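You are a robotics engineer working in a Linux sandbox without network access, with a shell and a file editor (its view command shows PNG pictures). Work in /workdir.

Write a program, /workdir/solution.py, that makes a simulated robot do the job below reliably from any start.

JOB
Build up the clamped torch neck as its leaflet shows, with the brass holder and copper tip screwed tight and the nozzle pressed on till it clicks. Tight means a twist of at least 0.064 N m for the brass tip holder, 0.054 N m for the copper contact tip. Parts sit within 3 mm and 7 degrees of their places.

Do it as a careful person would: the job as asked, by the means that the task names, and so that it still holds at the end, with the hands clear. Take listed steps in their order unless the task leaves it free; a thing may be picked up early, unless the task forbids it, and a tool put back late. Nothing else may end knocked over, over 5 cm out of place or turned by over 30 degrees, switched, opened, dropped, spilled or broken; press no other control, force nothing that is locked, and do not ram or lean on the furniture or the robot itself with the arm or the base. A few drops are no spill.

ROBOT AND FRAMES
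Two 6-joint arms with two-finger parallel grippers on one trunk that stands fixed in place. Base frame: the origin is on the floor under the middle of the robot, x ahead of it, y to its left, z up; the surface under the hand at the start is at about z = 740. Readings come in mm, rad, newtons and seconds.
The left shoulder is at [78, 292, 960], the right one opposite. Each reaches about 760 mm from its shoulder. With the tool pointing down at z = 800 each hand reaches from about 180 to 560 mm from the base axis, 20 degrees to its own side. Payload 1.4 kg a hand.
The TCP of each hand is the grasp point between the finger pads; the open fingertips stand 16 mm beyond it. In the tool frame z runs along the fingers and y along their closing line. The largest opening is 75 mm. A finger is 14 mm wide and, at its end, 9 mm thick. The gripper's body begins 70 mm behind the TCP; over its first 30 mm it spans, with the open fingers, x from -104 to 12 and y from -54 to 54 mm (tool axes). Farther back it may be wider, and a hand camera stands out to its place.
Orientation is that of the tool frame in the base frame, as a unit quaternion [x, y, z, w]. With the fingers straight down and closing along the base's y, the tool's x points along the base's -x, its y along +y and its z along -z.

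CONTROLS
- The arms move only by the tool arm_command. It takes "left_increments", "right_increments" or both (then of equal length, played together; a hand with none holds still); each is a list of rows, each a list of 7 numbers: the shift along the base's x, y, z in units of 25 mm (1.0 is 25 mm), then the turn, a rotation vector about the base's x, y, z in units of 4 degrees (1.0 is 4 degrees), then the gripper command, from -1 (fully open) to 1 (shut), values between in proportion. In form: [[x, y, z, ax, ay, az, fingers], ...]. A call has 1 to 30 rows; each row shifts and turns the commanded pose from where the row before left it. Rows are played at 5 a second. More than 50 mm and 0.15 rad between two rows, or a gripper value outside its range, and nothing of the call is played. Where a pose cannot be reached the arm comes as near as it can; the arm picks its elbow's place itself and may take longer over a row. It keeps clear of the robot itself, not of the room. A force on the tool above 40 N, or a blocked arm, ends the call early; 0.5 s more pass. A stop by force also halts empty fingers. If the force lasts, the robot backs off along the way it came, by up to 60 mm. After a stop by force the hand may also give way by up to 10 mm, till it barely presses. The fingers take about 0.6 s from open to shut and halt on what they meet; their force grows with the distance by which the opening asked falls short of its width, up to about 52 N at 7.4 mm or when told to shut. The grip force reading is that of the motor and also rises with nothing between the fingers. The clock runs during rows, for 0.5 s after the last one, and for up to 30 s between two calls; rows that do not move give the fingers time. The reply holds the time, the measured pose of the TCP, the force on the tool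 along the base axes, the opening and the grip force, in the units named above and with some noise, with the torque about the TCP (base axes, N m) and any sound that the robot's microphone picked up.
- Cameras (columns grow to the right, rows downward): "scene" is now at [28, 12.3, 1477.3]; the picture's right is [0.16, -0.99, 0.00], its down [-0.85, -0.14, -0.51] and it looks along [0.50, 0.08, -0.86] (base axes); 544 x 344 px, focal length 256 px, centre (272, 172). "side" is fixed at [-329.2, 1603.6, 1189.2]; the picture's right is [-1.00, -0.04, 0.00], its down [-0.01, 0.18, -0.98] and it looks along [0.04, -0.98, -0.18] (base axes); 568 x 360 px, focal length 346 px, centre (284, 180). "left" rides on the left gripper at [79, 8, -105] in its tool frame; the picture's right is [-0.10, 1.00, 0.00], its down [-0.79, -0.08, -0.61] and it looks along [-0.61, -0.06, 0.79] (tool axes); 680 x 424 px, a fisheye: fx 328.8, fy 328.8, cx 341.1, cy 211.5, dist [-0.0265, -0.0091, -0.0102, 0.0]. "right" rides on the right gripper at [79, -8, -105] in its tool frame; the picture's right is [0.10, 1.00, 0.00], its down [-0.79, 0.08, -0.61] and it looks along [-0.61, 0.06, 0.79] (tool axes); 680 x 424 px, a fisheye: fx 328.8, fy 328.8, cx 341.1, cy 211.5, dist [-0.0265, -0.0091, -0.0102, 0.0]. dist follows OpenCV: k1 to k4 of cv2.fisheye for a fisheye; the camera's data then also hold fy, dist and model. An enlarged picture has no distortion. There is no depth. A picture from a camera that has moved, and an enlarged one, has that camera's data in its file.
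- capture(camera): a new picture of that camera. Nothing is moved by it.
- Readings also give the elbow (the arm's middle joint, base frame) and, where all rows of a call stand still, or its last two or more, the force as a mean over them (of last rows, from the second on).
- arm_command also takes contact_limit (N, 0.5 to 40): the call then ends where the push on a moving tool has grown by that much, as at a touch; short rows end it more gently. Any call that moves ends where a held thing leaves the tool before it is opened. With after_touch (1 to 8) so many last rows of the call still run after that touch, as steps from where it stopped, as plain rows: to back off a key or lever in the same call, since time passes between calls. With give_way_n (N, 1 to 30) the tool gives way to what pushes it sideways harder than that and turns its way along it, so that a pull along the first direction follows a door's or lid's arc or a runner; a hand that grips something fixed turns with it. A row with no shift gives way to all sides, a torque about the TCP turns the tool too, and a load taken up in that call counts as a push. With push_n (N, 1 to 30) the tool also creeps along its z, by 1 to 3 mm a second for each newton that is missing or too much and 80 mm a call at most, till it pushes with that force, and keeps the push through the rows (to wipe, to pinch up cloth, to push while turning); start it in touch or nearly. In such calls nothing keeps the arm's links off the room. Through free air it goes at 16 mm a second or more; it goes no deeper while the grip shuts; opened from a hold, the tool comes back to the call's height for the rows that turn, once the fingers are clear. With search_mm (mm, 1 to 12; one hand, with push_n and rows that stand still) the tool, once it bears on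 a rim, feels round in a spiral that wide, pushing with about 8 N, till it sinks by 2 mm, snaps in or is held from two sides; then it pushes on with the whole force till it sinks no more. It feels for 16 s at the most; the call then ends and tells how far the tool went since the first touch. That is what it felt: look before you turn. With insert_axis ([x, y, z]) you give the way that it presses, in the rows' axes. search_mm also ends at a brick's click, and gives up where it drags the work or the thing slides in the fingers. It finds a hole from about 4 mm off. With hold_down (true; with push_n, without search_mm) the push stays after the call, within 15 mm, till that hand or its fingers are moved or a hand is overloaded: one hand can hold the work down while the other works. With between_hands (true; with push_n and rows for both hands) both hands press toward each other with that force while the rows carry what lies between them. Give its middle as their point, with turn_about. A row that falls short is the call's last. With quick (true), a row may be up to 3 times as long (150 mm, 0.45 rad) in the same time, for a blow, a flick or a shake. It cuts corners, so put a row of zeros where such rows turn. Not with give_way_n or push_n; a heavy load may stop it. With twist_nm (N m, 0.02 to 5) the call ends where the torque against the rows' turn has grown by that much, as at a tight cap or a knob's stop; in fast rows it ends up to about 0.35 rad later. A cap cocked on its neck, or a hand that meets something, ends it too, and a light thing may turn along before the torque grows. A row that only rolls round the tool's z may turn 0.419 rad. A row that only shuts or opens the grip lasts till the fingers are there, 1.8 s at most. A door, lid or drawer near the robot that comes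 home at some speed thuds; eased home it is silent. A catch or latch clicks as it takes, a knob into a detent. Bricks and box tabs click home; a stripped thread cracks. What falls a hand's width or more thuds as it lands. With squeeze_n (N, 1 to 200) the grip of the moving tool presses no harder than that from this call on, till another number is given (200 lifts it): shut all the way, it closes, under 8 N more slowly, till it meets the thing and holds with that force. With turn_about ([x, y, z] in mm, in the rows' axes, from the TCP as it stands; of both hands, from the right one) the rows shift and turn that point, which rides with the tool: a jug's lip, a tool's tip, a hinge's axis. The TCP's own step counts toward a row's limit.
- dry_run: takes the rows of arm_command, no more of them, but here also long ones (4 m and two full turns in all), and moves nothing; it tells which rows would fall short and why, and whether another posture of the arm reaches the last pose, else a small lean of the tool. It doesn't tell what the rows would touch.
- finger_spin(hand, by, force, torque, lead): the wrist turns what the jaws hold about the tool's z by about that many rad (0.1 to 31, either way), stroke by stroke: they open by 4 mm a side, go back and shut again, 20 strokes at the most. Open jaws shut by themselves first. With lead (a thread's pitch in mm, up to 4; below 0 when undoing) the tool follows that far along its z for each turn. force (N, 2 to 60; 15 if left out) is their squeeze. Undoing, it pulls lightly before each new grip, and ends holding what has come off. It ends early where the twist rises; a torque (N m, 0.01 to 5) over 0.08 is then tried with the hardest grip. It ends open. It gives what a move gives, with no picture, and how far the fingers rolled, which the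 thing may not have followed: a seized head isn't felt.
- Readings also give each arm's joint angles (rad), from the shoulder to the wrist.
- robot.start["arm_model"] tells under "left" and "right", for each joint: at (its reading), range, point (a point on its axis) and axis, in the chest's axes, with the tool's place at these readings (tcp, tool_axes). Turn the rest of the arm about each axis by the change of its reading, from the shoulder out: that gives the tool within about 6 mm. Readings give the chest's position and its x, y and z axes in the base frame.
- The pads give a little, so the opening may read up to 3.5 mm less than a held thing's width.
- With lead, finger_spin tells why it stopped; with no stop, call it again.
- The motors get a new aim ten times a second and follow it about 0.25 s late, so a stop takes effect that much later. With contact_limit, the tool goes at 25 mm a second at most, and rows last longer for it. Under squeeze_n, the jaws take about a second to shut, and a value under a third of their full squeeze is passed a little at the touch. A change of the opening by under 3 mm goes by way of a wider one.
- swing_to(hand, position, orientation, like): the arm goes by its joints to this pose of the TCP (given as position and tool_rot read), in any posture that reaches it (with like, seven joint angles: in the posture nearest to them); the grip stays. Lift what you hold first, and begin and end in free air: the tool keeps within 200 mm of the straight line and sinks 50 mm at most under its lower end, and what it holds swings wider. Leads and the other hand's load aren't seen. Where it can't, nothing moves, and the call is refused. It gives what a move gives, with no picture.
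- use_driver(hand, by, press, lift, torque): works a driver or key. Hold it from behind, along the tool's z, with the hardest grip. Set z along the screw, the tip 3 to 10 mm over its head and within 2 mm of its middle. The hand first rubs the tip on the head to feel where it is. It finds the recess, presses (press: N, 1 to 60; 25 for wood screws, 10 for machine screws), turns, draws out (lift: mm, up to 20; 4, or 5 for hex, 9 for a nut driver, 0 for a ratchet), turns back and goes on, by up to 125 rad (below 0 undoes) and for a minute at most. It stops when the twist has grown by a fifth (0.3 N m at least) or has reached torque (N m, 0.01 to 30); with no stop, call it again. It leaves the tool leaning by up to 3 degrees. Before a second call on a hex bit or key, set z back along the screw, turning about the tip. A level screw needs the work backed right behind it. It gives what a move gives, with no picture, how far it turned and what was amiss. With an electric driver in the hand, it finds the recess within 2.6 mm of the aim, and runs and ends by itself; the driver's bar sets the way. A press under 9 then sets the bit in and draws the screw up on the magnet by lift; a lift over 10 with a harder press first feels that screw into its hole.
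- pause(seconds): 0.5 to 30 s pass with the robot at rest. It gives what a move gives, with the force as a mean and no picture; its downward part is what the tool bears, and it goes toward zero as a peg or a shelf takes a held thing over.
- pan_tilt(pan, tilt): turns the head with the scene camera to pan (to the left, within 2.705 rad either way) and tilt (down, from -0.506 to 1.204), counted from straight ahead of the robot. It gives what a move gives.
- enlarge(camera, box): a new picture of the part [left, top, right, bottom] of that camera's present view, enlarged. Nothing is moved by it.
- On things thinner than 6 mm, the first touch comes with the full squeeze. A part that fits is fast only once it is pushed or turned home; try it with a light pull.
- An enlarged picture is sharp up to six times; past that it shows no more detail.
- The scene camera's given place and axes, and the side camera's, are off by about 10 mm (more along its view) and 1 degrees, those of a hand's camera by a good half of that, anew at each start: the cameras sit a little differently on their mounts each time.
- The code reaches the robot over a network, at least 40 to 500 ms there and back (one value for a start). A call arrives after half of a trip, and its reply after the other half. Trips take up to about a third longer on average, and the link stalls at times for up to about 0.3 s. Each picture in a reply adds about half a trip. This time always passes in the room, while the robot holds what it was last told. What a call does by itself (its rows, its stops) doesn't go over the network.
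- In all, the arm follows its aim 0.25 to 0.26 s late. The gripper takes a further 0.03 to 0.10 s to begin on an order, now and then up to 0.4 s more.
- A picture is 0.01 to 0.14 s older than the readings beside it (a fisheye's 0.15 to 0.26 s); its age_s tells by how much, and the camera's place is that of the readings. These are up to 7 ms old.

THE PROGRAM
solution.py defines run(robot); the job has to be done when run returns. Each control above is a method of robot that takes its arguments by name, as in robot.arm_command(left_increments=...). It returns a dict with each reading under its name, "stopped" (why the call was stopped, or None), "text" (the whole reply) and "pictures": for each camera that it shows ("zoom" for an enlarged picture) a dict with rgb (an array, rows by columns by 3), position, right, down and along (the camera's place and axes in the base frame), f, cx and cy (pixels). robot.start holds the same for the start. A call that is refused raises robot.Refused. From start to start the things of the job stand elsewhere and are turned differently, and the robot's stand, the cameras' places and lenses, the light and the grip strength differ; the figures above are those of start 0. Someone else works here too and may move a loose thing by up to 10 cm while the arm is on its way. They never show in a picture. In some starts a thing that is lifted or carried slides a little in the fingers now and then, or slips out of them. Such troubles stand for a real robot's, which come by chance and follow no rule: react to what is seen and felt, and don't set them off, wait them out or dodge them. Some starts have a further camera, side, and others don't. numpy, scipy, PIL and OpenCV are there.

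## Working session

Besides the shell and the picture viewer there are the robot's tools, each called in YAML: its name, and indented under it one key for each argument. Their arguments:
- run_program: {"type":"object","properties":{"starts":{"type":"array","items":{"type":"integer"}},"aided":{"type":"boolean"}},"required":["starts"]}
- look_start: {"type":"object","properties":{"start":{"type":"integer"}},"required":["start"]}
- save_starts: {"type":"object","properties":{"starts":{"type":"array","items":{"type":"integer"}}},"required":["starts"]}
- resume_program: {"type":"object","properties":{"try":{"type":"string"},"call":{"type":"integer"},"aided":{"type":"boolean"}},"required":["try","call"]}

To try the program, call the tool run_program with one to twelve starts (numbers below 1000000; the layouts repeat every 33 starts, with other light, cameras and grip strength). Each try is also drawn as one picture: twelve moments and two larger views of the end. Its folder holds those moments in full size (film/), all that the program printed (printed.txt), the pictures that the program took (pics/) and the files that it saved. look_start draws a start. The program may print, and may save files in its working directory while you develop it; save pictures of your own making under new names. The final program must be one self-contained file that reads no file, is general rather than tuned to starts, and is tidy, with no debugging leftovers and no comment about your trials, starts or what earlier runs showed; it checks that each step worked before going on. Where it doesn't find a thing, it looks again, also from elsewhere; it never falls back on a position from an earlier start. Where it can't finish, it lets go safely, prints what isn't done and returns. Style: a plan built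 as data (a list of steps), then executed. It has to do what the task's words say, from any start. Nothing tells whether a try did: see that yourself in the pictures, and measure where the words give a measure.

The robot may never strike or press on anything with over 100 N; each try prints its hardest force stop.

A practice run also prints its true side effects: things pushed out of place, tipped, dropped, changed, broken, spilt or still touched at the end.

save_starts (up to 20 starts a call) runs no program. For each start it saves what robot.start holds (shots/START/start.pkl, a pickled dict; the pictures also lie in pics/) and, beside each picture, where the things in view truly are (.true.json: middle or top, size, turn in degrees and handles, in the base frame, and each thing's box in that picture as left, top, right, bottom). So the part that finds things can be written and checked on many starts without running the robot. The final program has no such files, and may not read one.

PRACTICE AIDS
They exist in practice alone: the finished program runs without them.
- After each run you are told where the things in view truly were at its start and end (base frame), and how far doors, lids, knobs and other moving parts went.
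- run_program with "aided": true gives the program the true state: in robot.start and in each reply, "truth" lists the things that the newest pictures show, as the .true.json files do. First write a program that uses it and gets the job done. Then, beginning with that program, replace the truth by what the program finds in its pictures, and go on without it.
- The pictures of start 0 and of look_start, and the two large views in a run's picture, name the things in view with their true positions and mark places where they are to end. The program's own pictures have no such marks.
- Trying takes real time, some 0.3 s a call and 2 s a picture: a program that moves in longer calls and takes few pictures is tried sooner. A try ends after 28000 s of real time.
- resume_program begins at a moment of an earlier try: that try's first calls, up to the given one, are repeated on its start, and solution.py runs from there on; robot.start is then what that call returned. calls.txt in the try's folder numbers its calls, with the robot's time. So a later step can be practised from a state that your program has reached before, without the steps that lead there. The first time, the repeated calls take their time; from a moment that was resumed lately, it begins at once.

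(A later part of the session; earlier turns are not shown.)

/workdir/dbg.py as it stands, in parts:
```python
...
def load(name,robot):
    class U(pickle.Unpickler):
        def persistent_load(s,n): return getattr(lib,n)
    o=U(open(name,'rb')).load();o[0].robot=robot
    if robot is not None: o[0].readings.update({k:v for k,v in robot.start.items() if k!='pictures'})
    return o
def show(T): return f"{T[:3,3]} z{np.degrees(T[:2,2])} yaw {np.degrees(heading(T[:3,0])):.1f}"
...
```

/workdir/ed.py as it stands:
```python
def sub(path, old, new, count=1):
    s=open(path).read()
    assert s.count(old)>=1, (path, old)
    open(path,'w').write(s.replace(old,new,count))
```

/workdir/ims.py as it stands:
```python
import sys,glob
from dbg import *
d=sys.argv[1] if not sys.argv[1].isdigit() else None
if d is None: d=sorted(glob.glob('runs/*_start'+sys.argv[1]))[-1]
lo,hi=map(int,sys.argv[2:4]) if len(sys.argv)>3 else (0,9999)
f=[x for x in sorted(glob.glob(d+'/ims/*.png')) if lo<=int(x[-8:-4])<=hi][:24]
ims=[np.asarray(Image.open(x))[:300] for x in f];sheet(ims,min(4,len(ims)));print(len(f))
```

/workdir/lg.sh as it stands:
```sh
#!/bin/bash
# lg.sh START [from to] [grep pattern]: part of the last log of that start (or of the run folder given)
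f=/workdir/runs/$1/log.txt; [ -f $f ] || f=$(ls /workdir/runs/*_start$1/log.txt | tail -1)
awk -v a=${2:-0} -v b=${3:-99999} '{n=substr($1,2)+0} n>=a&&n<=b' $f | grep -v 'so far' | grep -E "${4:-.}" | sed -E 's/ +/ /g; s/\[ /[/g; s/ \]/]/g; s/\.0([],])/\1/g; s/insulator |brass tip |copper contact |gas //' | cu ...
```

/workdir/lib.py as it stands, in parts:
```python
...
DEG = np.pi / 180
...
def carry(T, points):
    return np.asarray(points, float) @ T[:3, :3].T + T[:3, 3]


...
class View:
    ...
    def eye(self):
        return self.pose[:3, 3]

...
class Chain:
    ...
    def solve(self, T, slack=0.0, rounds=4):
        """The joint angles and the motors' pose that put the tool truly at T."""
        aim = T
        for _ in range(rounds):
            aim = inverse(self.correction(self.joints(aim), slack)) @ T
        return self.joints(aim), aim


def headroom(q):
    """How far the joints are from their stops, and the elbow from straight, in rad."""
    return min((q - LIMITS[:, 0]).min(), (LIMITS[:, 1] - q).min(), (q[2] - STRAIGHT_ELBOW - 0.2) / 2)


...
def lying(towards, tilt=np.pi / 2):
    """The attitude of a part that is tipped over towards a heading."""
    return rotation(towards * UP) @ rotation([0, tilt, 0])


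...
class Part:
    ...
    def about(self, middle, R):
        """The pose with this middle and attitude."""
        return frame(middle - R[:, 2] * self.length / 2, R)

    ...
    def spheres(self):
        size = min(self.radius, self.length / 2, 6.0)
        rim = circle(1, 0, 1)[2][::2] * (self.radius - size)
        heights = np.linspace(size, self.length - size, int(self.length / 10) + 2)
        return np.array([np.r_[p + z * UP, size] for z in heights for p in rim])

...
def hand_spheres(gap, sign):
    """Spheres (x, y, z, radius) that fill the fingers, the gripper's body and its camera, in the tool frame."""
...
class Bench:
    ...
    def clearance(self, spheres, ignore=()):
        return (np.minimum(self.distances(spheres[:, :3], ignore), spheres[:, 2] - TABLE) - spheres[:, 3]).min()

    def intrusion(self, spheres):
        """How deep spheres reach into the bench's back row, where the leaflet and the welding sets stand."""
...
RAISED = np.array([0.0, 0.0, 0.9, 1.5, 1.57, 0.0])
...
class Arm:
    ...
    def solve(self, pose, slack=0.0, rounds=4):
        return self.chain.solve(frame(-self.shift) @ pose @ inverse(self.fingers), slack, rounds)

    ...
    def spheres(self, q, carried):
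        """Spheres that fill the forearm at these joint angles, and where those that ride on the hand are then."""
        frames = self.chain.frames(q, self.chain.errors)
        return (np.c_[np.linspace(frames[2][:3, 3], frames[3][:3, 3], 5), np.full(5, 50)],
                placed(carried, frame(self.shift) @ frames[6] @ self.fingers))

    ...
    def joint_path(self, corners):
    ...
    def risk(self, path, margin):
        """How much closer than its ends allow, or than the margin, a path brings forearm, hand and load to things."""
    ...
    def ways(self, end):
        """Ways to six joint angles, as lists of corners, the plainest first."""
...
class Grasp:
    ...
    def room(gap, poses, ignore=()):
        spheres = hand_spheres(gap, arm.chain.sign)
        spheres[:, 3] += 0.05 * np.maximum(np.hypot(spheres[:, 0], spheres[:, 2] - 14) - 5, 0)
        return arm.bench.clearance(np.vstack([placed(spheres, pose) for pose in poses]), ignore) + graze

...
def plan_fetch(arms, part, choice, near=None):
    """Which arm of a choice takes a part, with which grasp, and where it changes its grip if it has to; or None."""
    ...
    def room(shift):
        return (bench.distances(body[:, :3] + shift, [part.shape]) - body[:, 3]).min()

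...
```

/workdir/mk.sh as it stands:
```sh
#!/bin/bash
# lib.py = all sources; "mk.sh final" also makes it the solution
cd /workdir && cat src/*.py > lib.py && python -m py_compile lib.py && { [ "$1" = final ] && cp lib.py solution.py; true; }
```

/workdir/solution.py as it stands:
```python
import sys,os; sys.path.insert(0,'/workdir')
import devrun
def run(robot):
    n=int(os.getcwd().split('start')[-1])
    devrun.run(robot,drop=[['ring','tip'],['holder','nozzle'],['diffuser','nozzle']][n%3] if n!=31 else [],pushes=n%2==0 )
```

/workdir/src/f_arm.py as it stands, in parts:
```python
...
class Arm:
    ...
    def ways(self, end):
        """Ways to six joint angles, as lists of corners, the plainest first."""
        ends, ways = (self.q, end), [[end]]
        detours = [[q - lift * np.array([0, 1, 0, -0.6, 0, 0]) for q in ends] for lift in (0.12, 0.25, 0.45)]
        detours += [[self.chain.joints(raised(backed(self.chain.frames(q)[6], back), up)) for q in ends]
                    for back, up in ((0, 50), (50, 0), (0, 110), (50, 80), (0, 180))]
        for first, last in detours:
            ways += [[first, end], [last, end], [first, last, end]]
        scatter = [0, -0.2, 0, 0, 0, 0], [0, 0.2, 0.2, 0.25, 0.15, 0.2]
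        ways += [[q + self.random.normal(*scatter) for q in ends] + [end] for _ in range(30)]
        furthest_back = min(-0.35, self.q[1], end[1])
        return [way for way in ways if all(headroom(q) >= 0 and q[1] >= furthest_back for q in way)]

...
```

```bash
cd /workdir; cat src/i_finder.py; n=$(grep "stopped short" runs/055_start69/log.txt | head -1 | tr -d '[' | cut -d' ' -f1); W=190 ./lg.sh 69 60 $((n+1)) 'plan |Trouble|touched|see .*ring|shut|settled|DROP|found ring|!!|travel' | tail -22
```

```text
# ---------------------------------------------------------------- finding loose parts in a picture

def distinct(poses, count):
    """The first few poses that differ from one another."""
    kept, alike = [], np.repeat([1.5, 4 * DEG], 3)
    for pose in poses:
        if len(kept) < count and all((abs(difference(pose, other)) > alike).any() for other in kept):
            kept.append(pose)
    return kept


class Finder:
    """Searches one picture for parts that rest on the bench."""

    def __init__(self, view, bench, cell, height_doubt):
        self.view, self.bench, self.cell, self.height_doubt = view, bench, cell, height_doubt
        colour = np.log(view.small + 4)
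        tints = colour[..., :2] - colour[..., 1:]
        plain = (np.linalg.norm(tints, axis=-1) < 0.25) & (view.small.mean(-1) > np.percentile(view.small, 80) * 0.6)
        self.tints = tints - (np.median(tints[plain], 0) if plain.any() else 0)
        self.brightness = view.small.max(-1) / np.percentile(view.small, 80)
        self.field, self.alike = view.field, None
        self.fingers = [thing for thing in view.blockers if isinstance(thing[0], Fingers)]

    def likeness(self, points):
        """How well the colour at each point is that of the part sought, 0 to 1."""
        cells = ((self.view.project(points)[None] + 0.5) / self.view.shrink - 0.5).astype(np.float32)
        return cv2.remap(self.alike, cells, None, cv2.INTER_LINEAR)[0]

    def resting(self, part, pose):
        """The pose on the same line of sight at which the part touches what is under it."""
        eye, R = self.view.eye, pose[:3, :3]
        sight = part.middle(pose) - eye
        for floor in (TABLE + BOARD.length, TABLE + Plate.THICK, TABLE):
            middle = eye + sight * (floor + part.depth(R) - eye[2]) / sight[2]
            if self.bench.floor(middle, R) == floor:
                break
        return part.about(middle, R)

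    def odds(self, part, pose):
        """Less than 1 in the back row, inside other things, and where the part could not be had before."""
        spheres = placed(part.spheres(), pose)
        doubts = min(2, self.bench.intrusion(spheres) // 20)
        doubts += 2 * (self.bench.distances(spheres[:, :3], [part.shape]).min() < -3)
        doubts += sum(np.linalg.norm(part.middle(pose) - place) < 12 for place in part.letdowns) / 2
        return 0.75 ** doubts

    def merit(self, part, fit):
        whole = len(self.view.outline(part.shape, fit.pose, whole=True, hidden=True)[0])
        colour = np.percentile(self.likeness(carry(fit.pose, part.skin(1.2))), 60)
        return fit.score * min(1.0, 1.6 * fit.count / whole) * min(1.0, 1.5 * colour) * self.odds(part, fit.pose)

    def attend(self, part):
        """Keeps only those edges in the picture's edge field that lie by the part's colour and on no known thing."""
        off = 0 * self.tints if part.tint is None else (self.tints - part.tint) / (0.14 + 0.3 * np.abs(part.tint))
        darkest = 0.35 if part.tint is None or max(part.tint) < 0.2 else 0.1
        lit = np.clip(6 * (self.brightness - darkest), 0, 1)
        self.alike = (lit * np.exp(-(off ** 2).sum(-1) / 2)).astype(np.float32)
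        self.view.field = self.field * np.minimum(1, 1.5 * cv2.dilate(self.alike, np.ones((7, 7))))[..., None]
        self.view.blockers = self.bench.scenery() + self.fingers
        outlines = [carry(other.pose, np.vstack([other.skin(), other.skin(3) * [1, 1, 0] + other.length * UP]))
                    for other in self.bench.parts if other is not part and other.pose is not None]
        outlines += [carry(self.bench.neck, np.vstack([circle(r, 0, 5)[0] + end for end in (a, b)]))
                     for a, b, r in Plate.WITH_NECK]
        for points in outlines:
            cells = (self.view.project(points) / self.view.shrink).astype(np.int32)
            cv2.fillConvexPoly(self.view.field, cv2.convexHull(cells), (0, 0))

    def refine(self, part, guesses, doubt):
        """The best (merit, pose) that comes of these guesses; if none fits well, the best two are fitted thoroughly."""
        pair, found = [(self.view, part.shape)], [(0.0, None)]
        for rank, pose in enumerate(guesses):
            if rank < 6 or found[0][0] < 0.7:
                fit = Fit(pair, pose, doubt, rounds=((5, 20), (3, 10), (2.5, 1)))
                found = sorted(found + [(self.merit(part, fit), fit.pose)], key=lambda item: -item[0])
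        for merit, pose in found[:2] if found[0][0] < 0.8 else ():
            if merit > 0.3:
                turns = [rotation(angle * DEG * pose[2, :3]) for angle in range(-12, 13, 3)]
                fit = locate(self.view, part.shape, self.resting(part, pose), doubt, 10, turns)
                found.append((self.merit(part, fit), fit.pose))
        return max(found, key=lambda item: item[0])

    def find(self, part, places):
        """The best (merit, pose) of the part within half a cell of any of these places."""
        self.attend(part)
        steps = np.arange(-0.7, 0.71, 0.04) * self.cell
        cell = np.array([[x, y, 12] for x in steps for y in steps])
        places = [place for place in places if self.view.shows(self.view.project(place), -20)
                  and np.sort(self.likeness(place + cell))[-2] > 0.5]
        best = 0.0, None
        for tilts, doubt, weight in (((0,), spread([3, 3, self.height_doubt], [1, 1, 15]), 1.0),
                                     ((90,), spread([4, 4, self.height_doubt], [1.5, 1.5, 10]), 0.97),
                                     ((25, 45, 68), spread([4, 4, self.height_doubt + 2], 12), 0.83)):
            if best[0] > 0.85 * weight:
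                break
            guesses = []
            for place in places:
                poses = [part.about(place + part.depth(R) * UP, R) for tilt in tilts for R in part.attitudes(tilt)]
                guesses += candidates(self.view, part.shape, poses, 0.75 * self.cell)[:3]
            guesses = [(match * (0.2 + self.likeness(carry(pose, part.skin(1.2))).mean()), self.resting(part, pose))
                       for match, pose in guesses]
            guesses.sort(key=lambda guess: -guess[0] * self.odds(part, guess[1]))
            merit, pose = self.refine(part, distinct([pose for _, pose in guesses], 14), doubt)
            best = max(best, (weight * merit, pose), key=lambda found: found[0])
        return best
[286 467s] see ring held [0.22 0.14 0.13 -0.03 -0.02 -0.] 0.92 363 | rel [-160.49 -186.84 -109.18] gap 27.3 ([400, -213, 780], 81, 1, [774, 786])
[288 470s] settled [-0.41 -0.64 -0.09] F [-2.4 -0.7 1.1]
[301 483s] touched [-0.31 -0.7 -1.05] F [0.2 1.3 7.7]
[306 490s] plan ring r c1 l45 lo1 o14 p8 [402.3 -219.98 757.46] z[35.34 -19.81] yaw 150.7 None at [-160. -190. -137.]
[308 494s] travel r [0.6 0.29 2.52 -0.16 2.29 0.96] shift [0. 0. 0.]
[310 495s] see ring loose [1.45 -1.76 -0.2 -0.08 0.27 0.] 0.82 371 | rel [-159.68 -190.8 -143.2] gap 42.7 ([399, -216, 746], 80, 0, [740, 752])
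[310 495s] plan ring r c1 l45 lo1 o14 p8 [402.3 -219.98 757.46] z[35.34 -19.81] yaw 150.7 None at [-160. -190. -137.]
[314 500s] see ring loose [-0.54 -0.25 -0.46 -0.17 0.28 -0.] 0.83 371 | rel [-161.67 -189.29 -143.46] gap 42.7 ([399, -216, 746], 80, 0, [740, 752])
[316 503s] settled [-0.05 -0.06 -0.13] F [-6.1 2.4 6.6]
[317 505s] shut gap 27.1 50.2 miss [0.79 -0.62 0.17] F [-2.5 0.2 3.4]
[320 507s] see ring held [-1.31 0.38 -0.09 0.15 0.51 0.] 0.95 296 | rel [-162.3 -187.94 -108.83] gap 27.1 ([399, -217, 780], 80, 0, [773, 786])
[322 513s] travel r [0.54 0.57 1.45 0.26 1.65 0.05] shift [0. 0. 0.]
[325 514s] see ring held [-0.17 -0.02 0.02 -0.01 0.04 0.] 0.94 298 | rel [1.46 -1.02 28.03] gap 27.1 ([558, -26, 917], 136, 0, [911, 923])
[329 518s] see ring held [0.05 -0.02 -0. -0. -0.02 0.] 0.97 297 | rel [0.15 -0.22 16.01] gap 27.1 ([556, -25, 905], 137, 0, [899, 911])
[334 522s] see ring held [-0.04 -0.07 -0.02 -0. 0.02 0.03] 0.96 298 | rel [-3.48 -1.82 6.05] gap 27.1 ([552, -27, 895], 136, 15, [884, 905])
[339 533s] see ring held [-0.14 -0.13 -0.06 -0.12 -0.1 -0.] 0.90 215 | rel [-0.21 -0.61 -27.77] gap 27.1 ([556, -24, 862], 136, 1, [856, 868])
[345 538s] see ring on [1.1 0.72 -0.19 0.01 0.14 -0.] 0.93 288 | rel [1.1 0.72 -28.19] gap 42.9 ([556, -25, 861], 136, 0, [855, 867])
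[345 538s] plan holder r c9 l178 lo13 o26 p25 [514.43 -103.56 758.24] z[40.98 -3.29] yaw 176.9 RELAY [395.27 -223.33 746.] z[57.3 0.] yaw 90.0 at [-48. -70. -137.]
[347 548s] travel r [0.62 0.61 2.03 -0.24 2.08 0.51] shift [0. 0. 0.]
[349 549s] plan holder r c9 l176 lo13 o22 p25 [516.18 -103.56 757.03] z[40.18 -5.17] yaw 172.7 RELAY [395.27 -223.33 746.] z[57.3 0.] yaw 90.0 at [-48. -70. -137.]
[354 559s] !! arm_command stopped in row 5 (right hand): the force on the tool passed its limit at 46 N (the readings are from after the stop); the commanded pose is now the measured one
[354 559s] Trouble: the right arm stopped short: stopped in row 5 (right hand): the force on the tool passed its limit at 46 N (the readings are from after the stop); the commanded pose is n
```

```bash
cd /workdir; W=190 ./lg.sh 69 347 402 'plan |Trouble|touched|see |shut|settled|found hol|!!' | tail -22; W=150 ./lg.sh 69 60 262 'plan |DROP|found ring' ; grep -E "^35[2-5] " runs/055_start69/calls.txt; python ims.py 69 348 354
```

```text
[349 549s] see holder loose [18.91 -3. -3.61 1.5 20.4 -3.8] 0.78 183 | rel [-30.7 -85.83 -140.69] gap 40.1 ([508, -94, 746], -3, 90, [737, 755])
[349 549s] plan holder r c9 l176 lo13 o22 p25 [516.18 -103.56 757.03] z[40.18 -5.17] yaw 172.7 RELAY [395.27 -223.33 746.] z[57.3 0.] yaw 90.0 at [-48. -70. -137.]
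[353 557s] see holder loose [0.11 2.74 -3.56 0.03 0.11 3.75] 0.88 113 | rel [-46.96 -54.22 -140.56] gap 35.9 ([508, -94, 746], -3, 90, [737, 755])
[354 559s] !! arm_command stopped in row 5 (right hand): the force on the tool passed its limit at 46 N (the readings are from after the stop); the commanded pose is now the measured one
[354 559s] Trouble: the right arm stopped short: stopped in row 5 (right hand): the force on the tool passed its limit at 46 N (the readings are from after the stop); the commanded pose is n
[357 562s] plan holder r c13 l-176 lo13 o26 p25 [514.6 -103.76 758.59] z[40.43 -2.54] yaw 176.4 RELAY [395.27 -223.33 746.] z[57.3 0.] yaw -90.0 at [-48. -70. -137.]
[361 570s] see holder loose [3.4 -0.67 1.56 1.24 20.21 -0.15] 0.71 124 | rel [-44.52 -57.55 -135.44] gap 40.1 ([508, -94, 746], -3, 90, [737, 755])
[361 570s] plan holder r c13 l-178 lo13 o26 p25 [514.6 -103.75 758.59] z[40.43 -2.64] yaw 176.3 RELAY [395.27 -223.33 746.] z[57.3 0.] yaw -90.0 at [-48. -70. -137.]
[365 579s] see holder loose [-1.48 0.07 -3.74 0.06 -0.18 0.01] 0.88 110 | rel [-49.38 -56.81 -140.74] gap 40.1 ([508, -94, 746], -3, 90, [737, 755])
[367 582s] settled [-0.1 0.14 -0.6] F [-7.5 -1.6 5.3]
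[371 586s] touched [0.26 0.15 -0.6] F [-5.3 -2.4 5.5]
[372 588s] shut gap 25.4 50.2 miss [1.24 1.21 1.19] F [-3.8 -1.6 4.9]
[375 591s] see holder held [-4.52 -0.09 0.21 -0.01 0.25 -1.07] 0.96 208 | rel [-52.34 -57.23 -102.9] gap 25.4 ([508, -95, 778], -3, 90, [769, 787])
[379 598s] see holder held [0.07 -0.27 0.22 -0.43 0.56 0.81] 0.98 208 | rel [-172.36 -191.62 -98.01] gap 25.4 ([399, -216, 785], 90, 90, [776, 793])
[381 602s] settled [-0.31 0.21 0.35] F [0. -0.4 0.5]
[393 613s] touched [-0.54 -0.44 0.71] F [0.7 0.6 4.1]
[398 620s] plan holder r c9 l68 lo9 o14 p12 [416.76 -223.33 758.51] z[-21.46 -0.] yaw -180.0 None at [-160. -190. -137.]
[402 628s] see holder loose [-4.55 2.02 2.4 -0.05 0.48 0.19] 0.85 238 | rel [-178.68 -187.02 -134.6] gap 28.1 ([397, -210, 746], -165, 90, [740, 752])
[402 628s] plan holder r c9 l68 lo9 o14 p12 [416.76 -223.3 758.51] z[-21.46 -0.07] yaw -179.8 None at [-160. -190. -137.]
[65 83s] plan ring r c2 l45 lo1 o14 p8 [352.73 -130.33 757.46] z[20.25 35.09] yaw -120.0 None at [-213. -91. -137.]
[77 100s] DROP ring [-35.49 -18.58 202.67]
[103 112s] plan ring None None at [-31. -16. -130.]
[103 112s] plan PUSH ring right [524.57 -31.8 762.6] z[24.64 32.16] yaw -37.5 [1.88 -29.94 0.]
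[139 176s] plan ring None None at [-17. -29. -130.]
[139 176s] plan PUSH ring right [552.72 -40.96 766.] z[36.51 17.57] yaw -99.6 [-25.55 -54.29 0.]
[175 244s] plan ring None None at [-27. -80. -130.]
[175 244s] plan PUSH ring right [542.41 -91.09 766.1] z[37.8 14.59] yaw -104.2 [-12.77 -27.14 0.]
[211 308s] plan ring None None at [-34. -101. -130.]
[211 308s] plan PUSH ring right [536.2 -111.77 766.16] z[38.28 13.28] yaw -106.1 [-12.77 -27.14 0.]
352 557.1 s pause
353 557.1 s enlarge
354 559.1 s arm_command
355 560.2 s arm_command
2
```

View /workdir/v/a.png

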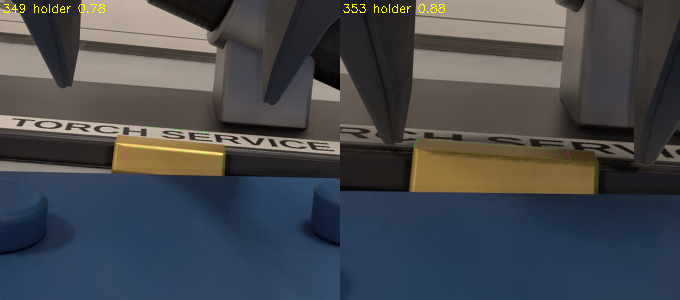

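```bash
cd /workdir; W=170 ./lg.sh 75 430 640 'plan |Trouble|DROP|found tip|!!|travel' | head -36
```

```text
[435 625s] DROP tip [-43.8 -180.56 77.82]
[437 628s] Trouble: test drop.
[443 640s] travel r [0. -0. 0.9 1.5 1.57 0.] shift [0. 0. 0.]
[464 640s] plan tip r c4 l90 lo11 o14 p13 [273.08 -168.19 756.82] z[0. -0.05] yaw 92.7 RELAY [278.14 -90.46 745.] z[57.3 0.] yaw 0.0 at [-101. -260. -138.]
[464 640s] Trouble: there is no clear way for the right arm.
[464 640s] plan tip l c3 l135 lo12 o14 p7 [272.5 -156.04 755.77] z[1.92 -40.5] yaw 92.7 RELAY [398.56 142.78 745.] z[57.3 0.] yaw 0.0 at [-101. -260. -138.]
[467 674s] travel l [1.07 0.65 1.98 -0.24 1.26 -0.34] shift [0. 0. 0.]
[470 675s] Trouble: the tip is not where it was.
[476 704s] travel l [0. 0. 0.89 1.51 1.57 -0.] shift [0. 0. 0.]
[497 704s] plan tip r c23 l76 lo18 o14 p7 [327.26 -127.47 757.51] z[1.83 13.86] yaw 82.5 None at [-98. -184. -138.]
[497 704s] Trouble: there is no clear way for the right arm.
[497 704s] plan tip r c28 l76 lo18 o14 p7 [327.26 -127.47 757.51] z[1.83 13.86] yaw 82.5 None at [-98. -184. -138.]
[497 704s] Trouble: there is no clear way for the right arm.
[497 704s] plan tip l c7 l105 lo11 o14 p10 [329.23 -112.56 758.07] z[-1.92 -14.58] yaw 82.5 RELAY [356.09 100.39 745.] z[57.3 0.] yaw 0.0 at [-98. -184. -138.]
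[500 730s] travel l [1.02 0.93 1.22 0.77 1.43 -0.67] shift [0. 0. 0.]
[502 731s] plan tip l c7 l105 lo11 o14 p10 [329.24 -112.53 758.07] z[-1.98 -14.7] yaw 82.3 RELAY [356.09 100.39 745.] z[57.3 0.] yaw 0.0 at [-98. -184. -138.]
[520 758s] travel l [0.61 0.5 1.98 0.43 1.74 0.59] shift [0. 0. 0.]
[541 782s] plan tip l c8 l68 lo11 o14 p11 [379.58 100.39 757.51] z[-21.46 -0.] yaw -180.0 None at [-220. 0. -138.]
[544 790s] travel l [0.46 1.1 1.06 1.3 1.43 0.42] shift [0. 0. 0.]
[546 792s] plan tip l c8 l68 lo11 o14 p11 [379.58 100.41 757.51] z[-21.46 -0.07] yaw -179.8 None at [-220. 0. -138.]
[563 816s] travel l [0.68 0.45 1.83 -0.35 1.62 0.01] shift [0. 0. 0.]
[591 850s] travel l [-0. -0. 0.91 1.49 1.57 -0.] shift [-0.07 0.3 -0.07]
[593 856s] travel r [0.47 0.31 1.67 0.4 1.54 -0.05] shift [0. 0. 0.]
```

```bash
cd /workdir; cat > /tmp/a.py <<'E'
import sys;sys.path.insert(0,'/workdir')
from dbg import *
link,job,n=load('runs/055_start75/step6.pkl',None);b=job.bench;part=b.parts[1];arm=job.arms[0];print(arm.side);arm.shift=np.zeros(3)
link.readings['right_joint angles']=list(np.insert(RAISED,2,0));link.readings['right_finger_gap']=24.;arm.opening=24.
for xy,h in (((-101,-260),92.7),((-98,-184),82.5)):
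  for flip in (0,180):
    part.pose=part.about(carry(b.neck,[*xy,-138]),lying((h+flip)*DEG))
    r=plan_fetch(job.arms,part,[arm]);g=r[1];end=arm.solve(g.hover)[0];print(show(g.hand),end,headroom(end))
    W=arm.ways(end);out=[]
    for w in W:
        path=arm.joint_path(w);car=hand_spheres(24,1);room=[];dep=[]
        for q in [arm.q]+path:
            body=np.vstack(arm.spheres(q,car));room.append(b.clearance(body));dep.append(b.intrusion(body))
        out.append((round(arm.risk(path,13),1),round(min(room),1),round(room[-1],1),round(max(dep),1),round(dep[0],1),round(dep[-1],1)))
    print(len(W),sorted(out)[:4])
E
python /tmp/a.py
```

```text
right
[ 272.85 -161.04  757.51] z[  1.01 -21.44] yaw -87.3 [ 0.88  0.61  2.01  0.85  1.79 -0.75] 0.687704765412051
20 [(0.0, np.float64(21.3), np.float64(21.3), 0.0, 0.0, 0.0), (0.0, np.float64(21.3), np.float64(21.3), 0.0, 0.0, 0.0), (0.0, np.float64(21.3), np.float64(21.3), 0.0, 0.0, 0.0), (0.0, np.float64(21.3), np.float64(21.3), 0.0, 0.0, 0.0)]
[ 273.2  -168.51  756.8 ] z[0. 0.] yaw 92.7 [0.39 0.18 2.5  0.48 1.54 1.86] 0.20197129441413608
20 [(np.float64(1.9), np.float64(23.1), np.float64(23.1), np.float64(1.9), 0.0, 0.0), (np.float64(2.0), np.float64(23.1), np.float64(23.1), np.float64(2.0), 0.0, 0.0), (np.float64(11.6), np.float64(23.1), np.float64(23.1), np.float64(11.6), 0.0, 0.0), (np.float64(21.3), np.float64(23.1), np.float64(23.1), np.float64(21.3), 0.0, 0.0)]
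[ 329.67 -111.32  757.53] z[ -1.81 -13.74] yaw -97.5 [ 0.77  0.74  1.67  0.95  1.69 -0.71] 0.5852704434595699
20 [(0.0, np.float64(13.8), np.float64(14.5), 0.0, 0.0, 0.0), (0.0, np.float64(14.2), np.float64(14.5), 0.0, 0.0, 0.0), (0.0, np.float64(14.3), np.float64(14.5), 0.0, 0.0, 0.0), (0.0, np.float64(14.5), np.float64(14.5), 0.0, 0.0, 0.0)]
[ 327.54 -127.51  757.53] z[ 1.81 13.74] yaw 82.5 [0.31 0.33 2.4  0.33 1.32 1.97] 0.08452983462353147
14 [(np.float64(7.2), np.float64(22.5), np.float64(22.5), np.float64(18.4), 0.0, np.float64(11.2)), (np.float64(9.9), np.float64(22.5), np.float64(22.5), np.float64(21.2), 0.0, np.float64(11.2)), (np.float64(12.9), np.float64(22.5), np.float64(22.5), np.float64(24.1), 0.0, np.float64(11.2)), (np.float64(17.0), np.float64(22.5), np.float64(22.5), np.float64(28.2), 0.0, np.float64(11.2))]
```

```bash
cd /workdir; python - <<'E'
from ed import sub
sub('src/f_arm.py','''        for first, last in detours:
''','''        detours += [[q + inwards * np.eye(6)[0] for q in ends] for inwards in (0.25, 0.5)]
        for first, last in detours:
''')
E
./mk.sh; python /tmp/a.py | sed 's/np.float64//g'; grep -c "no clear way" runs/04[6-9]*/printed.txt runs/05*/printed.txt | grep -v ":0"
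```

```text
right
[ 272.85 -161.04  757.51] z[  1.01 -21.44] yaw -87.3 [ 0.88  0.61  2.01  0.85  1.79 -0.75] 0.687704765412051
26 [(0.0, (21.3), (21.3), 0.0, 0.0, 0.0), (0.0, (21.3), (21.3), 0.0, 0.0, 0.0), (0.0, (21.3), (21.3), 0.0, 0.0, 0.0), (0.0, (21.3), (21.3), 0.0, 0.0, 0.0)]
[ 273.2  -168.51  756.8 ] z[0. 0.] yaw 92.7 [0.39 0.18 2.5  0.48 1.54 1.86] 0.20197129441413608
26 [((1.9), (23.1), (23.1), (1.9), 0.0, 0.0), ((2.0), (23.1), (23.1), (2.0), 0.0, 0.0), ((3.3), (23.1), (23.1), (3.3), 0.0, 0.0), ((4.1), (8.9), (23.1), 0.0, 0.0, 0.0)]
[ 329.67 -111.32  757.53] z[ -1.81 -13.74] yaw -97.5 [ 0.77  0.74  1.67  0.95  1.69 -0.71] 0.5852704434595699
26 [(0.0, (13.8), (14.5), 0.0, 0.0, 0.0), (0.0, (14.2), (14.5), 0.0, 0.0, 0.0), (0.0, (14.3), (14.5), 0.0, 0.0, 0.0), (0.0, (14.5), (14.5), 0.0, 0.0, 0.0)]
[ 327.54 -127.51  757.53] z[ 1.81 13.74] yaw 82.5 [0.31 0.33 2.4  0.33 1.32 1.97] 0.08452983462353147
20 [((0.0), (19.1), (22.5), (11.2), 0.0, (11.2)), ((0.0), (19.1), (22.5), (11.2), 0.0, (11.2)), ((4.9), (22.5), (22.5), (16.1), 0.0, (11.2)), ((7.2), (22.5), (22.5), (18.4), 0.0, (11.2))]
runs/055_start75/printed.txt:3
```

```bash
cd /workdir; cp dev.sol solution.py; df -h . | tail -1; du -sh runs
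```

```text
/dev/vda        252G   12G   70G  15% /
9.8G	runs
```

run_program:
  starts: [86,87,88,89,90,91,92,93,94,95,96,97]
  aided: true

```text
start 86: the program ran to its end; ended at 912 s after 537 calls; force stops 0; side effects: none; picture: runs/056_start86/film.png
truly, at the start (base frame, mm): insulator ring middle [395.0, 137.0, 746.0], turned 119.0 degrees; gas diffuser middle [281.0, 442.0, 752.0], turned 164.0 degrees; brass tip holder middle [366.0, 199.0, 753.0], turned 180.0 degrees; copper contact tip middle [308.0, 244.0, 757.0], turned 26.0 degrees; conical nozzle middle [367.0, 361.0, 778.0], turned -120.0 degrees; blue peg board middle [354.0, 291.0, 753.0], turned -45.0 degrees; leaflet middle [617.0, 557.0, 873.0], turned -34.0 degrees; black power lead middle [681.0, -33.0, 746.0]; yellow control lead middle [585.0, 62.0, 745.0]
truly, at the end (base frame, mm): insulator ring middle [446.0, 411.0, 861.0], turned 122.0 degrees; gas diffuser middle [446.0, 411.0, 895.0], turned 91.0 degrees; brass tip holder middle [446.0, 411.0, 896.0], turned 168.0 degrees; copper contact tip middle [446.0, 411.0, 918.0], turned 134.0 degrees; conical nozzle middle [446.0, 411.0, 905.0], turned -42.0 degrees
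The copper contact tip resists a twist of 0.125 N m.
ALL DONE real 736 s, 537 calls

start 87: the program ran to its end; ended at 943 s after 560 calls; force stops 0; side effects: none; picture: runs/056_start87/film.png
truly, at the start (base frame, mm): insulator ring middle [447.0, 204.0, 754.0], turned 5.0 degrees; gas diffuser middle [406.0, -48.0, 764.0], turned -67.0 degrees; brass tip holder middle [489.0, 62.0, 753.0], turned 5.0 degrees; copper contact tip middle [379.0, 259.0, 757.0], turned -59.0 degrees; conical nozzle middle [478.0, -79.0, 778.0], turned -75.0 degrees; yellow control lead middle [407.0, -270.0, 745.0]; black power lead middle [408.0, -405.0, 746.0]; yellow plug middle [523.0, -300.0, 749.0], turned -90.0 degrees; yellow plug middle [523.0, -240.0, 749.0], turned -90.0 degrees; black plug middle [523.0, -375.0, 751.0], turned -90.0 degrees; black plug middle [523.0, -435.0, 751.0], turned -90.0 degrees; red plug middle [523.0, -510.0, 748.0], turned -90.0 degrees; blue peg board middle [408.0, 52.0, 753.0], turned -94.0 degrees
truly, at the end (base frame, mm): insulator ring middle [557.0, 75.0, 861.0], turned -40.0 degrees; gas diffuser middle [556.0, 76.0, 895.0], turned -93.0 degrees; brass tip holder middle [556.0, 75.0, 896.0], turned -9.0 degrees; copper contact tip middle [556.0, 75.0, 918.0], turned -108.0 degrees; conical nozzle middle [555.0, 75.0, 905.0], turned -99.0 degrees
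The copper contact tip resists a twist of 0.049 N m.
The copper contact tip resists a twist of 0.143 N m.
ALL DONE real 772 s, 560 calls

start 88: the program ran to its end; ended at 735 s after 521 calls; force stops 0; side effects: none; picture: runs/056_start88/film.png
truly, at the start (base frame, mm): insulator ring middle [295.0, 32.0, 746.0], turned -60.0 degrees; gas diffuser middle [432.0, 144.0, 752.0], turned -76.0 degrees; brass tip holder middle [414.0, -85.0, 753.0], turned 50.0 degrees; copper contact tip middle [444.0, -48.0, 757.0], turned 21.0 degrees; conical nozzle middle [478.0, 66.0, 790.0], turned -61.0 degrees; yellow control lead middle [168.0, -196.0, 745.0]; yellow plug middle [271.0, -257.0, 749.0], turned -135.0 degrees; blue peg board middle [417.0, 19.0, 753.0], turned -134.0 degrees; yellow plug middle [229.0, -299.0, 749.0], turned -135.0 degrees; black plug middle [176.0, -352.0, 751.0], turned -135.0 degrees
truly, at the end (base frame, mm): insulator ring middle [517.0, -57.0, 861.0], turned -107.0 degrees; gas diffuser middle [517.0, -57.0, 895.0], turned -63.0 degrees; brass tip holder middle [517.0, -57.0, 896.0], turned 118.0 degrees; copper contact tip middle [517.0, -57.0, 918.0], turned 50.0 degrees; conical nozzle middle [516.0, -58.0, 905.0], turned -33.0 degrees
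The copper contact tip resists a twist of 0.089 N m.
ALL DONE real 651 s, 521 calls

start 89: the program ran to its end; ended at 887 s after 569 calls; force stops 0; side effects: none; picture: runs/056_start89/film.png
truly, at the start (base frame, mm): insulator ring middle [644.0, 81.0, 746.0], turned -5.0 degrees; gas diffuser middle [439.0, 108.0, 752.0], turned -23.0 degrees; brass tip holder middle [516.0, 182.0, 753.0], turned 63.0 degrees; copper contact tip middle [374.0, -130.0, 757.0], turned 6.0 degrees; conical nozzle middle [361.0, 30.0, 778.0], turned -121.0 degrees; yellow control lead middle [238.0, -196.0, 745.0]; yellow plug middle [342.0, -257.0, 749.0], turned -135.0 degrees; blue peg board middle [467.0, 35.0, 753.0], turned -135.0 degrees; yellow plug middle [299.0, -299.0, 749.0], turned -135.0 degrees; black power lead middle [143.0, -292.0, 746.0]; black plug middle [246.0, -352.0, 751.0], turned -135.0 degrees; black plug middle [204.0, -395.0, 751.0], turned -135.0 degrees
truly, at the end (base frame, mm): insulator ring middle [588.0, -57.0, 861.0], turned 20.0 degrees; gas diffuser middle [588.0, -57.0, 895.0], turned -2.0 degrees; brass tip holder middle [588.0, -57.0, 896.0], turned -4.0 degrees; copper contact tip middle [588.0, -57.0, 918.0], turned 74.0 degrees; conical nozzle middle [588.0, -58.0, 905.0], turned -127.0 degrees
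The copper contact tip resists a twist of 0.184 N m.
ALL DONE real 765 s, 569 calls

start 90: the program ran to its end; ended at 952 s after 589 calls; force stops 0; side effects: none; picture: runs/056_start90/film.png
truly, at the start (base frame, mm): insulator ring middle [290.0, 130.0, 753.0], turned -23.0 degrees; gas diffuser middle [455.0, 218.0, 752.0], turned 39.0 degrees; brass tip holder middle [324.0, -108.0, 753.0], turned 101.0 degrees; copper contact tip middle [416.0, 83.0, 757.0], turned 2.0 degrees; conical nozzle middle [350.0, 303.0, 778.0], turned 38.0 degrees; black plug middle [473.0, -325.0, 751.0], turned -90.0 degrees; black power lead middle [358.0, -355.0, 746.0]; yellow plug middle [473.0, -250.0, 749.0], turned -90.0 degrees; yellow control lead middle [357.0, -220.0, 745.0]; black plug middle [473.0, -385.0, 751.0], turned -90.0 degrees; yellow plug middle [473.0, -190.0, 749.0], turned -90.0 degrees; red plug middle [473.0, -460.0, 748.0], turned -90.0 degrees; blue peg board middle [321.0, 96.0, 753.0], turned -101.0 degrees
truly, at the end (base frame, mm): insulator ring middle [506.0, 125.0, 861.0], turned -147.0 degrees; gas diffuser middle [506.0, 126.0, 895.0], turned 20.0 degrees; brass tip holder middle [506.0, 125.0, 896.0], turned 128.0 degrees; copper contact tip middle [506.0, 125.0, 918.0], turned -15.0 degrees; conical nozzle middle [505.0, 126.0, 905.0], turned -28.0 degrees
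Trouble: the gas diffuser is not where it was.
The copper contact tip resists a twist of 0.154 N m.
ALL DONE real 822 s, 589 calls

start 91: the program ran to its end; ended at 904 s after 584 calls; force stops 0; side effects: none; picture: runs/056_start91/film.png
truly, at the start (base frame, mm): insulator ring middle [336.0, -94.0, 754.0], turned -91.0 degrees; gas diffuser middle [401.0, 70.0, 749.0], turned -28.0 degrees; brass tip holder middle [457.0, -173.0, 753.0], turned 97.0 degrees; copper contact tip middle [493.0, -190.0, 757.0], turned -112.0 degrees; conical nozzle middle [482.0, 14.0, 778.0], turned 48.0 degrees; yellow control lead middle [407.0, -370.0, 745.0]; blue peg board middle [382.0, -114.0, 753.0], turned -83.0 degrees; yellow plug middle [523.0, -340.0, 749.0], turned -90.0 degrees; black power lead middle [408.0, -505.0, 746.0]; yellow plug middle [523.0, -400.0, 749.0], turned -90.0 degrees; black plug middle [523.0, -475.0, 751.0], turned -90.0 degrees; black plug middle [523.0, -535.0, 751.0], turned -90.0 degrees
truly, at the end (base frame, mm): insulator ring middle [556.0, -25.0, 861.0], turned 129.0 degrees; gas diffuser middle [555.0, -25.0, 895.0], turned -52.0 degrees; brass tip holder middle [556.0, -25.0, 896.0], turned 116.0 degrees; copper contact tip middle [556.0, -25.0, 918.0], turned -84.0 degrees; conical nozzle middle [555.0, -25.0, 905.0], turned 64.0 degrees
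The copper contact tip resists a twist of 0.158 N m.
ALL DONE real 798 s, 584 calls

start 92: the program ran to its end; ended at 1005 s after 581 calls; force stops 0; side effects: none; picture: runs/056_start92/film.png
truly, at the start (base frame, mm): insulator ring middle [404.0, -175.0, 752.0], turned 7.0 degrees; gas diffuser middle [450.0, -92.0, 752.0], turned 0.0 degrees; brass tip holder middle [333.0, -211.0, 753.0], turned 165.0 degrees; copper contact tip middle [430.0, 228.0, 757.0], turned 147.0 degrees; conical nozzle middle [290.0, 156.0, 778.0], turned 111.0 degrees; black power lead middle [358.0, -455.0, 746.0]; yellow control lead middle [357.0, -320.0, 745.0]; black plug middle [473.0, -485.0, 751.0], turned -90.0 degrees; black plug middle [473.0, -425.0, 751.0], turned -90.0 degrees; red plug middle [473.0, -560.0, 748.0], turned -90.0 degrees; yellow plug middle [473.0, -350.0, 749.0], turned -90.0 degrees; yellow plug middle [473.0, -290.0, 749.0], turned -90.0 degrees
truly, at the end (base frame, mm): insulator ring middle [506.0, 24.0, 861.0], turned 53.0 degrees; gas diffuser middle [506.0, 26.0, 895.0], turned 44.0 degrees; brass tip holder middle [506.0, 25.0, 896.0], turned -115.0 degrees; copper contact tip middle [506.0, 25.0, 918.0], turned 118.0 degrees; conical nozzle middle [506.0, 25.0, 905.0], turned 166.0 degrees
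The copper contact tip resists a twist of 0.118 N m.
ALL DONE real 858 s, 581 calls

start 93: the program ran to its end; ended at 912 s after 540 calls; force stops 0; side effects: none; picture: runs/056_start93/film.png
truly, at the start (base frame, mm): insulator ring middle [431.0, 106.0, 746.0], turned 102.0 degrees; gas diffuser middle [605.0, 96.0, 752.0], turned 159.0 degrees; brass tip holder middle [431.0, -128.0, 753.0], turned 20.0 degrees; copper contact tip middle [479.0, -55.0, 757.0], turned -1.0 degrees; conical nozzle middle [496.0, 139.0, 778.0], turned 105.0 degrees; yellow control lead middle [238.0, -196.0, 745.0]; yellow plug middle [342.0, -257.0, 749.0], turned -135.0 degrees; yellow plug middle [299.0, -299.0, 749.0], turned -135.0 degrees; blue peg board middle [467.0, 35.0, 753.0], turned -135.0 degrees; black power lead middle [143.0, -292.0, 746.0]; black plug middle [246.0, -352.0, 751.0], turned -135.0 degrees; black plug middle [204.0, -395.0, 751.0], turned -135.0 degrees; red plug middle [151.0, -448.0, 748.0], turned -135.0 degrees
truly, at the end (base frame, mm): insulator ring middle [588.0, -57.0, 861.0], turned 127.0 degrees; gas diffuser middle [588.0, -57.0, 895.0], turned 139.0 degrees; brass tip holder middle [588.0, -57.0, 896.0], turned 55.0 degrees; copper contact tip middle [588.0, -57.0, 918.0], turned 21.0 degrees; conical nozzle middle [588.0, -57.0, 905.0], turned 99.0 degrees
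The copper contact tip resists a twist of 0.176 N m.
ALL DONE real 779 s, 540 calls

start 94: the program ran to its end; ended at 813 s after 568 calls; force stops 0; side effects: none; picture: runs/056_start94/film.png
truly, at the start (base frame, mm): insulator ring middle [355.0, -8.0, 746.0], turned 160.0 degrees; gas diffuser middle [362.0, -172.0, 764.0], turned -135.0 degrees; brass tip holder middle [535.0, 216.0, 753.0], turned 50.0 degrees; copper contact tip middle [543.0, 89.0, 757.0], turned -22.0 degrees; conical nozzle middle [470.0, -83.0, 790.0], turned 50.0 degrees; yellow control lead middle [238.0, -196.0, 745.0]; yellow plug middle [342.0, -257.0, 749.0], turned -135.0 degrees; yellow plug middle [299.0, -299.0, 749.0], turned -135.0 degrees; blue peg board middle [442.0, -76.0, 753.0], turned -124.0 degrees; black power lead middle [143.0, -292.0, 746.0]; black plug middle [246.0, -352.0, 751.0], turned -135.0 degrees; black plug middle [204.0, -395.0, 751.0], turned -135.0 degrees; red plug middle [151.0, -448.0, 748.0], turned -135.0 degrees
truly, at the end (base frame, mm): insulator ring middle [588.0, -57.0, 861.0], turned 125.0 degrees; gas diffuser middle [587.0, -57.0, 895.0], turned -70.0 degrees; copper contact tip middle [588.0, -57.0, 918.0], turned -15.0 degrees; conical nozzle middle [587.0, -57.0, 905.0], turned 71.0 degrees
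The copper contact tip resists a twist of 0.208 N m.
ALL DONE real 721 s, 568 calls

start 95: the program ran to its end; ended at 757 s after 525 calls; force stops 0; side effects: none; picture: runs/056_start95/film.png
truly, at the start (base frame, mm): insulator ring middle [291.0, 27.0, 746.0], turned -61.0 degrees; gas diffuser middle [426.0, 90.0, 752.0], turned -70.0 degrees; brass tip holder middle [406.0, -150.0, 753.0], turned -45.0 degrees; copper contact tip middle [416.0, 23.0, 757.0], turned 164.0 degrees; conical nozzle middle [314.0, 127.0, 778.0], turned 90.0 degrees; blue peg board middle [361.0, 45.0, 753.0], turned -88.0 degrees; yellow control lead middle [357.0, -270.0, 745.0]; yellow plug middle [473.0, -240.0, 749.0], turned -90.0 degrees; yellow plug middle [473.0, -300.0, 749.0], turned -90.0 degrees; black power lead middle [358.0, -405.0, 746.0]
truly, at the end (base frame, mm): insulator ring middle [506.0, 74.0, 861.0], turned 33.0 degrees; gas diffuser middle [506.0, 74.0, 895.0], turned -117.0 degrees; brass tip holder middle [506.0, 75.0, 896.0], turned -57.0 degrees; copper contact tip middle [506.0, 75.0, 918.0], turned 139.0 degrees; conical nozzle middle [506.0, 75.0, 905.0], turned 153.0 degrees
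The copper contact tip resists a twist of 0.127 N m.
ALL DONE real 688 s, 525 calls

start 96: the program ran to its end; ended at 806 s after 541 calls; force stops 0; side effects: none; picture: runs/056_start96/film.png
truly, at the start (base frame, mm): insulator ring middle [436.0, -122.0, 746.0], turned -16.0 degrees; gas diffuser middle [518.0, -71.0, 752.0], turned 82.0 degrees; brass tip holder middle [375.0, 5.0, 753.0], turned -29.0 degrees; copper contact tip middle [521.0, 85.0, 757.0], turned 75.0 degrees; conical nozzle middle [401.0, 165.0, 778.0], turned 69.0 degrees; blue peg board middle [456.0, 105.0, 753.0], turned -90.0 degrees; black power lead middle [458.0, -355.0, 746.0]; yellow control lead middle [457.0, -220.0, 745.0]; red plug middle [573.0, -460.0, 748.0], turned -90.0 degrees; black plug middle [573.0, -385.0, 751.0], turned -90.0 degrees; black plug middle [573.0, -325.0, 751.0], turned -90.0 degrees
truly, at the end (base frame, mm): insulator ring middle [606.0, 125.0, 861.0], turned -33.0 degrees; brass tip holder middle [606.0, 125.0, 896.0], turned 13.0 degrees; copper contact tip middle [606.0, 125.0, 918.0], turned 44.0 degrees; conical nozzle middle [605.0, 125.0, 905.0], turned 52.0 degrees
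The copper contact tip resists a twist of 0.138 N m.
ALL DONE real 699 s, 541 calls

start 97: the program ran to its end; ended at 758 s after 537 calls; force stops 0; side effects: none; picture: runs/056_start97/film.png
truly, at the start (base frame, mm): insulator ring middle [459.0, 54.0, 746.0], turned -14.0 degrees; gas diffuser middle [347.0, 173.0, 749.0], turned -45.0 degrees; brass tip holder middle [256.0, 178.0, 753.0], turned -7.0 degrees; copper contact tip middle [306.0, 183.0, 757.0], turned 64.0 degrees; conical nozzle middle [474.0, 240.0, 778.0], turned -1.0 degrees; blue peg board middle [355.0, 252.0, 753.0], turned -44.0 degrees; black power lead middle [681.0, -104.0, 746.0]; yellow control lead middle [585.0, -9.0, 745.0]; leaflet middle [605.0, 452.0, 873.0], turned -29.0 degrees
truly, at the end (base frame, mm): insulator ring middle [446.0, 340.0, 861.0], turned -8.0 degrees; gas diffuser middle [446.0, 341.0, 895.0], turned 81.0 degrees; brass tip holder middle [446.0, 340.0, 896.0], turned 97.0 degrees; copper contact tip middle [446.0, 340.0, 918.0], turned 160.0 degrees; conical nozzle middle [446.0, 340.0, 905.0], turned -39.0 degrees
The copper contact tip resists a twist of 0.124 N m.
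ALL DONE real 746 s, 537 calls
```

```bash
cd /workdir; ls runs/056_start87; W=200 ./lg.sh 87 0 9999 'see .*tip on|resists|stroke 18' | grep -v holder | cut -c1-150 | tail -24
```

```text
calls.txt
film
film.png
ims
log.txt
pics
printed.txt
solution.py
step0.pkl
step1.pkl
step10.pkl
step2.pkl
step3.pkl
step4.pkl
step5.pkl
step6.pkl
step7.pkl
step8.pkl
step9.pkl
[327 542s] see tip on [-0.37 0.1 0.5 0.05 -0.15 -0.] 0.98 129 | rel [-0.37 0.1 21.5] gap 24.4 ([556, 75, 921], -108, 0, [904, 938])
[329 542s] see tip on [-0.63 0.21 -0.7 0.03 -0.17 -0.] 0.98 125 | rel [-0.63 0.21 20.66] gap 24.4 ([556, 75, 921], -108, 0, [904, 938])
[397 681s] see tip on [-0.2 0.35 -1.56 0.17 -0.11 -0.] 0.99 120 | rel [-0.2 0.35 18.85] gap 22.5 ([556, 75, 919], 14, 0, [902, 936])
[404 694s] stroke 18..-18 [0.07 0.05 0.04] False [22.5 8.4 8.4 8.4] miss [-0.01 -1.38 1.62]
[410 703s] stroke 18..-18 [0.1 0.12 0.08] False [22.5 8.3 8.3 8.3] miss [0.21 -1.74 1.72]
[416 712s] stroke 18..-18 [0.03 0.06 0.06] False [21.3 8.5 8.5 8.5] miss [-0.26 -1.45 1.82]
[422 721s] stroke 18..-18 [0.12 0.16 0.12] False [22.4 8.6 8.6 8.6] miss [0.54 -2.2 2.32]
[426 726s] stroke 18..-18 [0.03 0.07 0.02] False [22.5 22.5 22.5 22.5] miss [-0.53 0.9 0.29]
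[430 732s] stroke 18..-18 [0.05 -0. 0.09] False [22.5 22.5 22.5 22.5] miss [0.28 0.13 0.98]
[434 738s] stroke 18..-18 [0.07 0.04 0.06] False [22.5 22.5 22.5 22.5] miss [0.67 -0.06 0.98]
[438 744s] stroke 18..-18 [0.03 0.04 0.09] False [22.5 22.5 22.5 22.5] miss [1.06 0.84 0.55]
[438 744s] The tip resists a twist of 0.049 N m.
[457 778s] see tip on [-0.12 0.07 -0.38 0.17 -0.19 -0.] 0.96 120 | rel [-0.12 0.07 18.41] gap 21.6 ([556, 75, 918], -108, 0, [901, 935])
[464 791s] stroke 18..-18 [0.06 0.23 0.12] False [21.6 7.6 8.5 8.5] miss [-0.1 -1.33 0.88]
[470 800s] stroke 18..-18 [0.11 0.21 0.15] False [22.4 7.9 8.6 8.6] miss [-0.38 -1.34 1.08]
[476 808s] stroke 18..-18 [0.04 0.21 0.2] False [21.3 7.7 8.7 8.7] miss [0.82 -1.81 1.35]
[482 818s] stroke 18..-18 [0.12 0.14 0.03] False [22.7 7.9 8.6 8.6] miss [0.51 -1.83 1.87]
[486 824s] stroke 18..-18 [0.06 0.06 0.01] False [21.4 21.4 21.4 21.4] miss [0.37 -0.99 0.12]
[490 829s] stroke 18..-18 [0.05 0.07 0.07] False [21.4 21.4 21.4 21.4] miss [0.32 0.61 0.14]
[494 835s] stroke 18..-18 [0.05 0.08 0.08] False [21.4 21.4 21.4 21.4] miss [0.1 -0.2 -0.25]
[498 841s] stroke 18..-18 [0.01 0.04 0.04] False [21.4 21.4 21.4 21.4] miss [-0.59 0.18 -0.03]
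[498 841s] The tip resists a twist of 0.143 N m.
```

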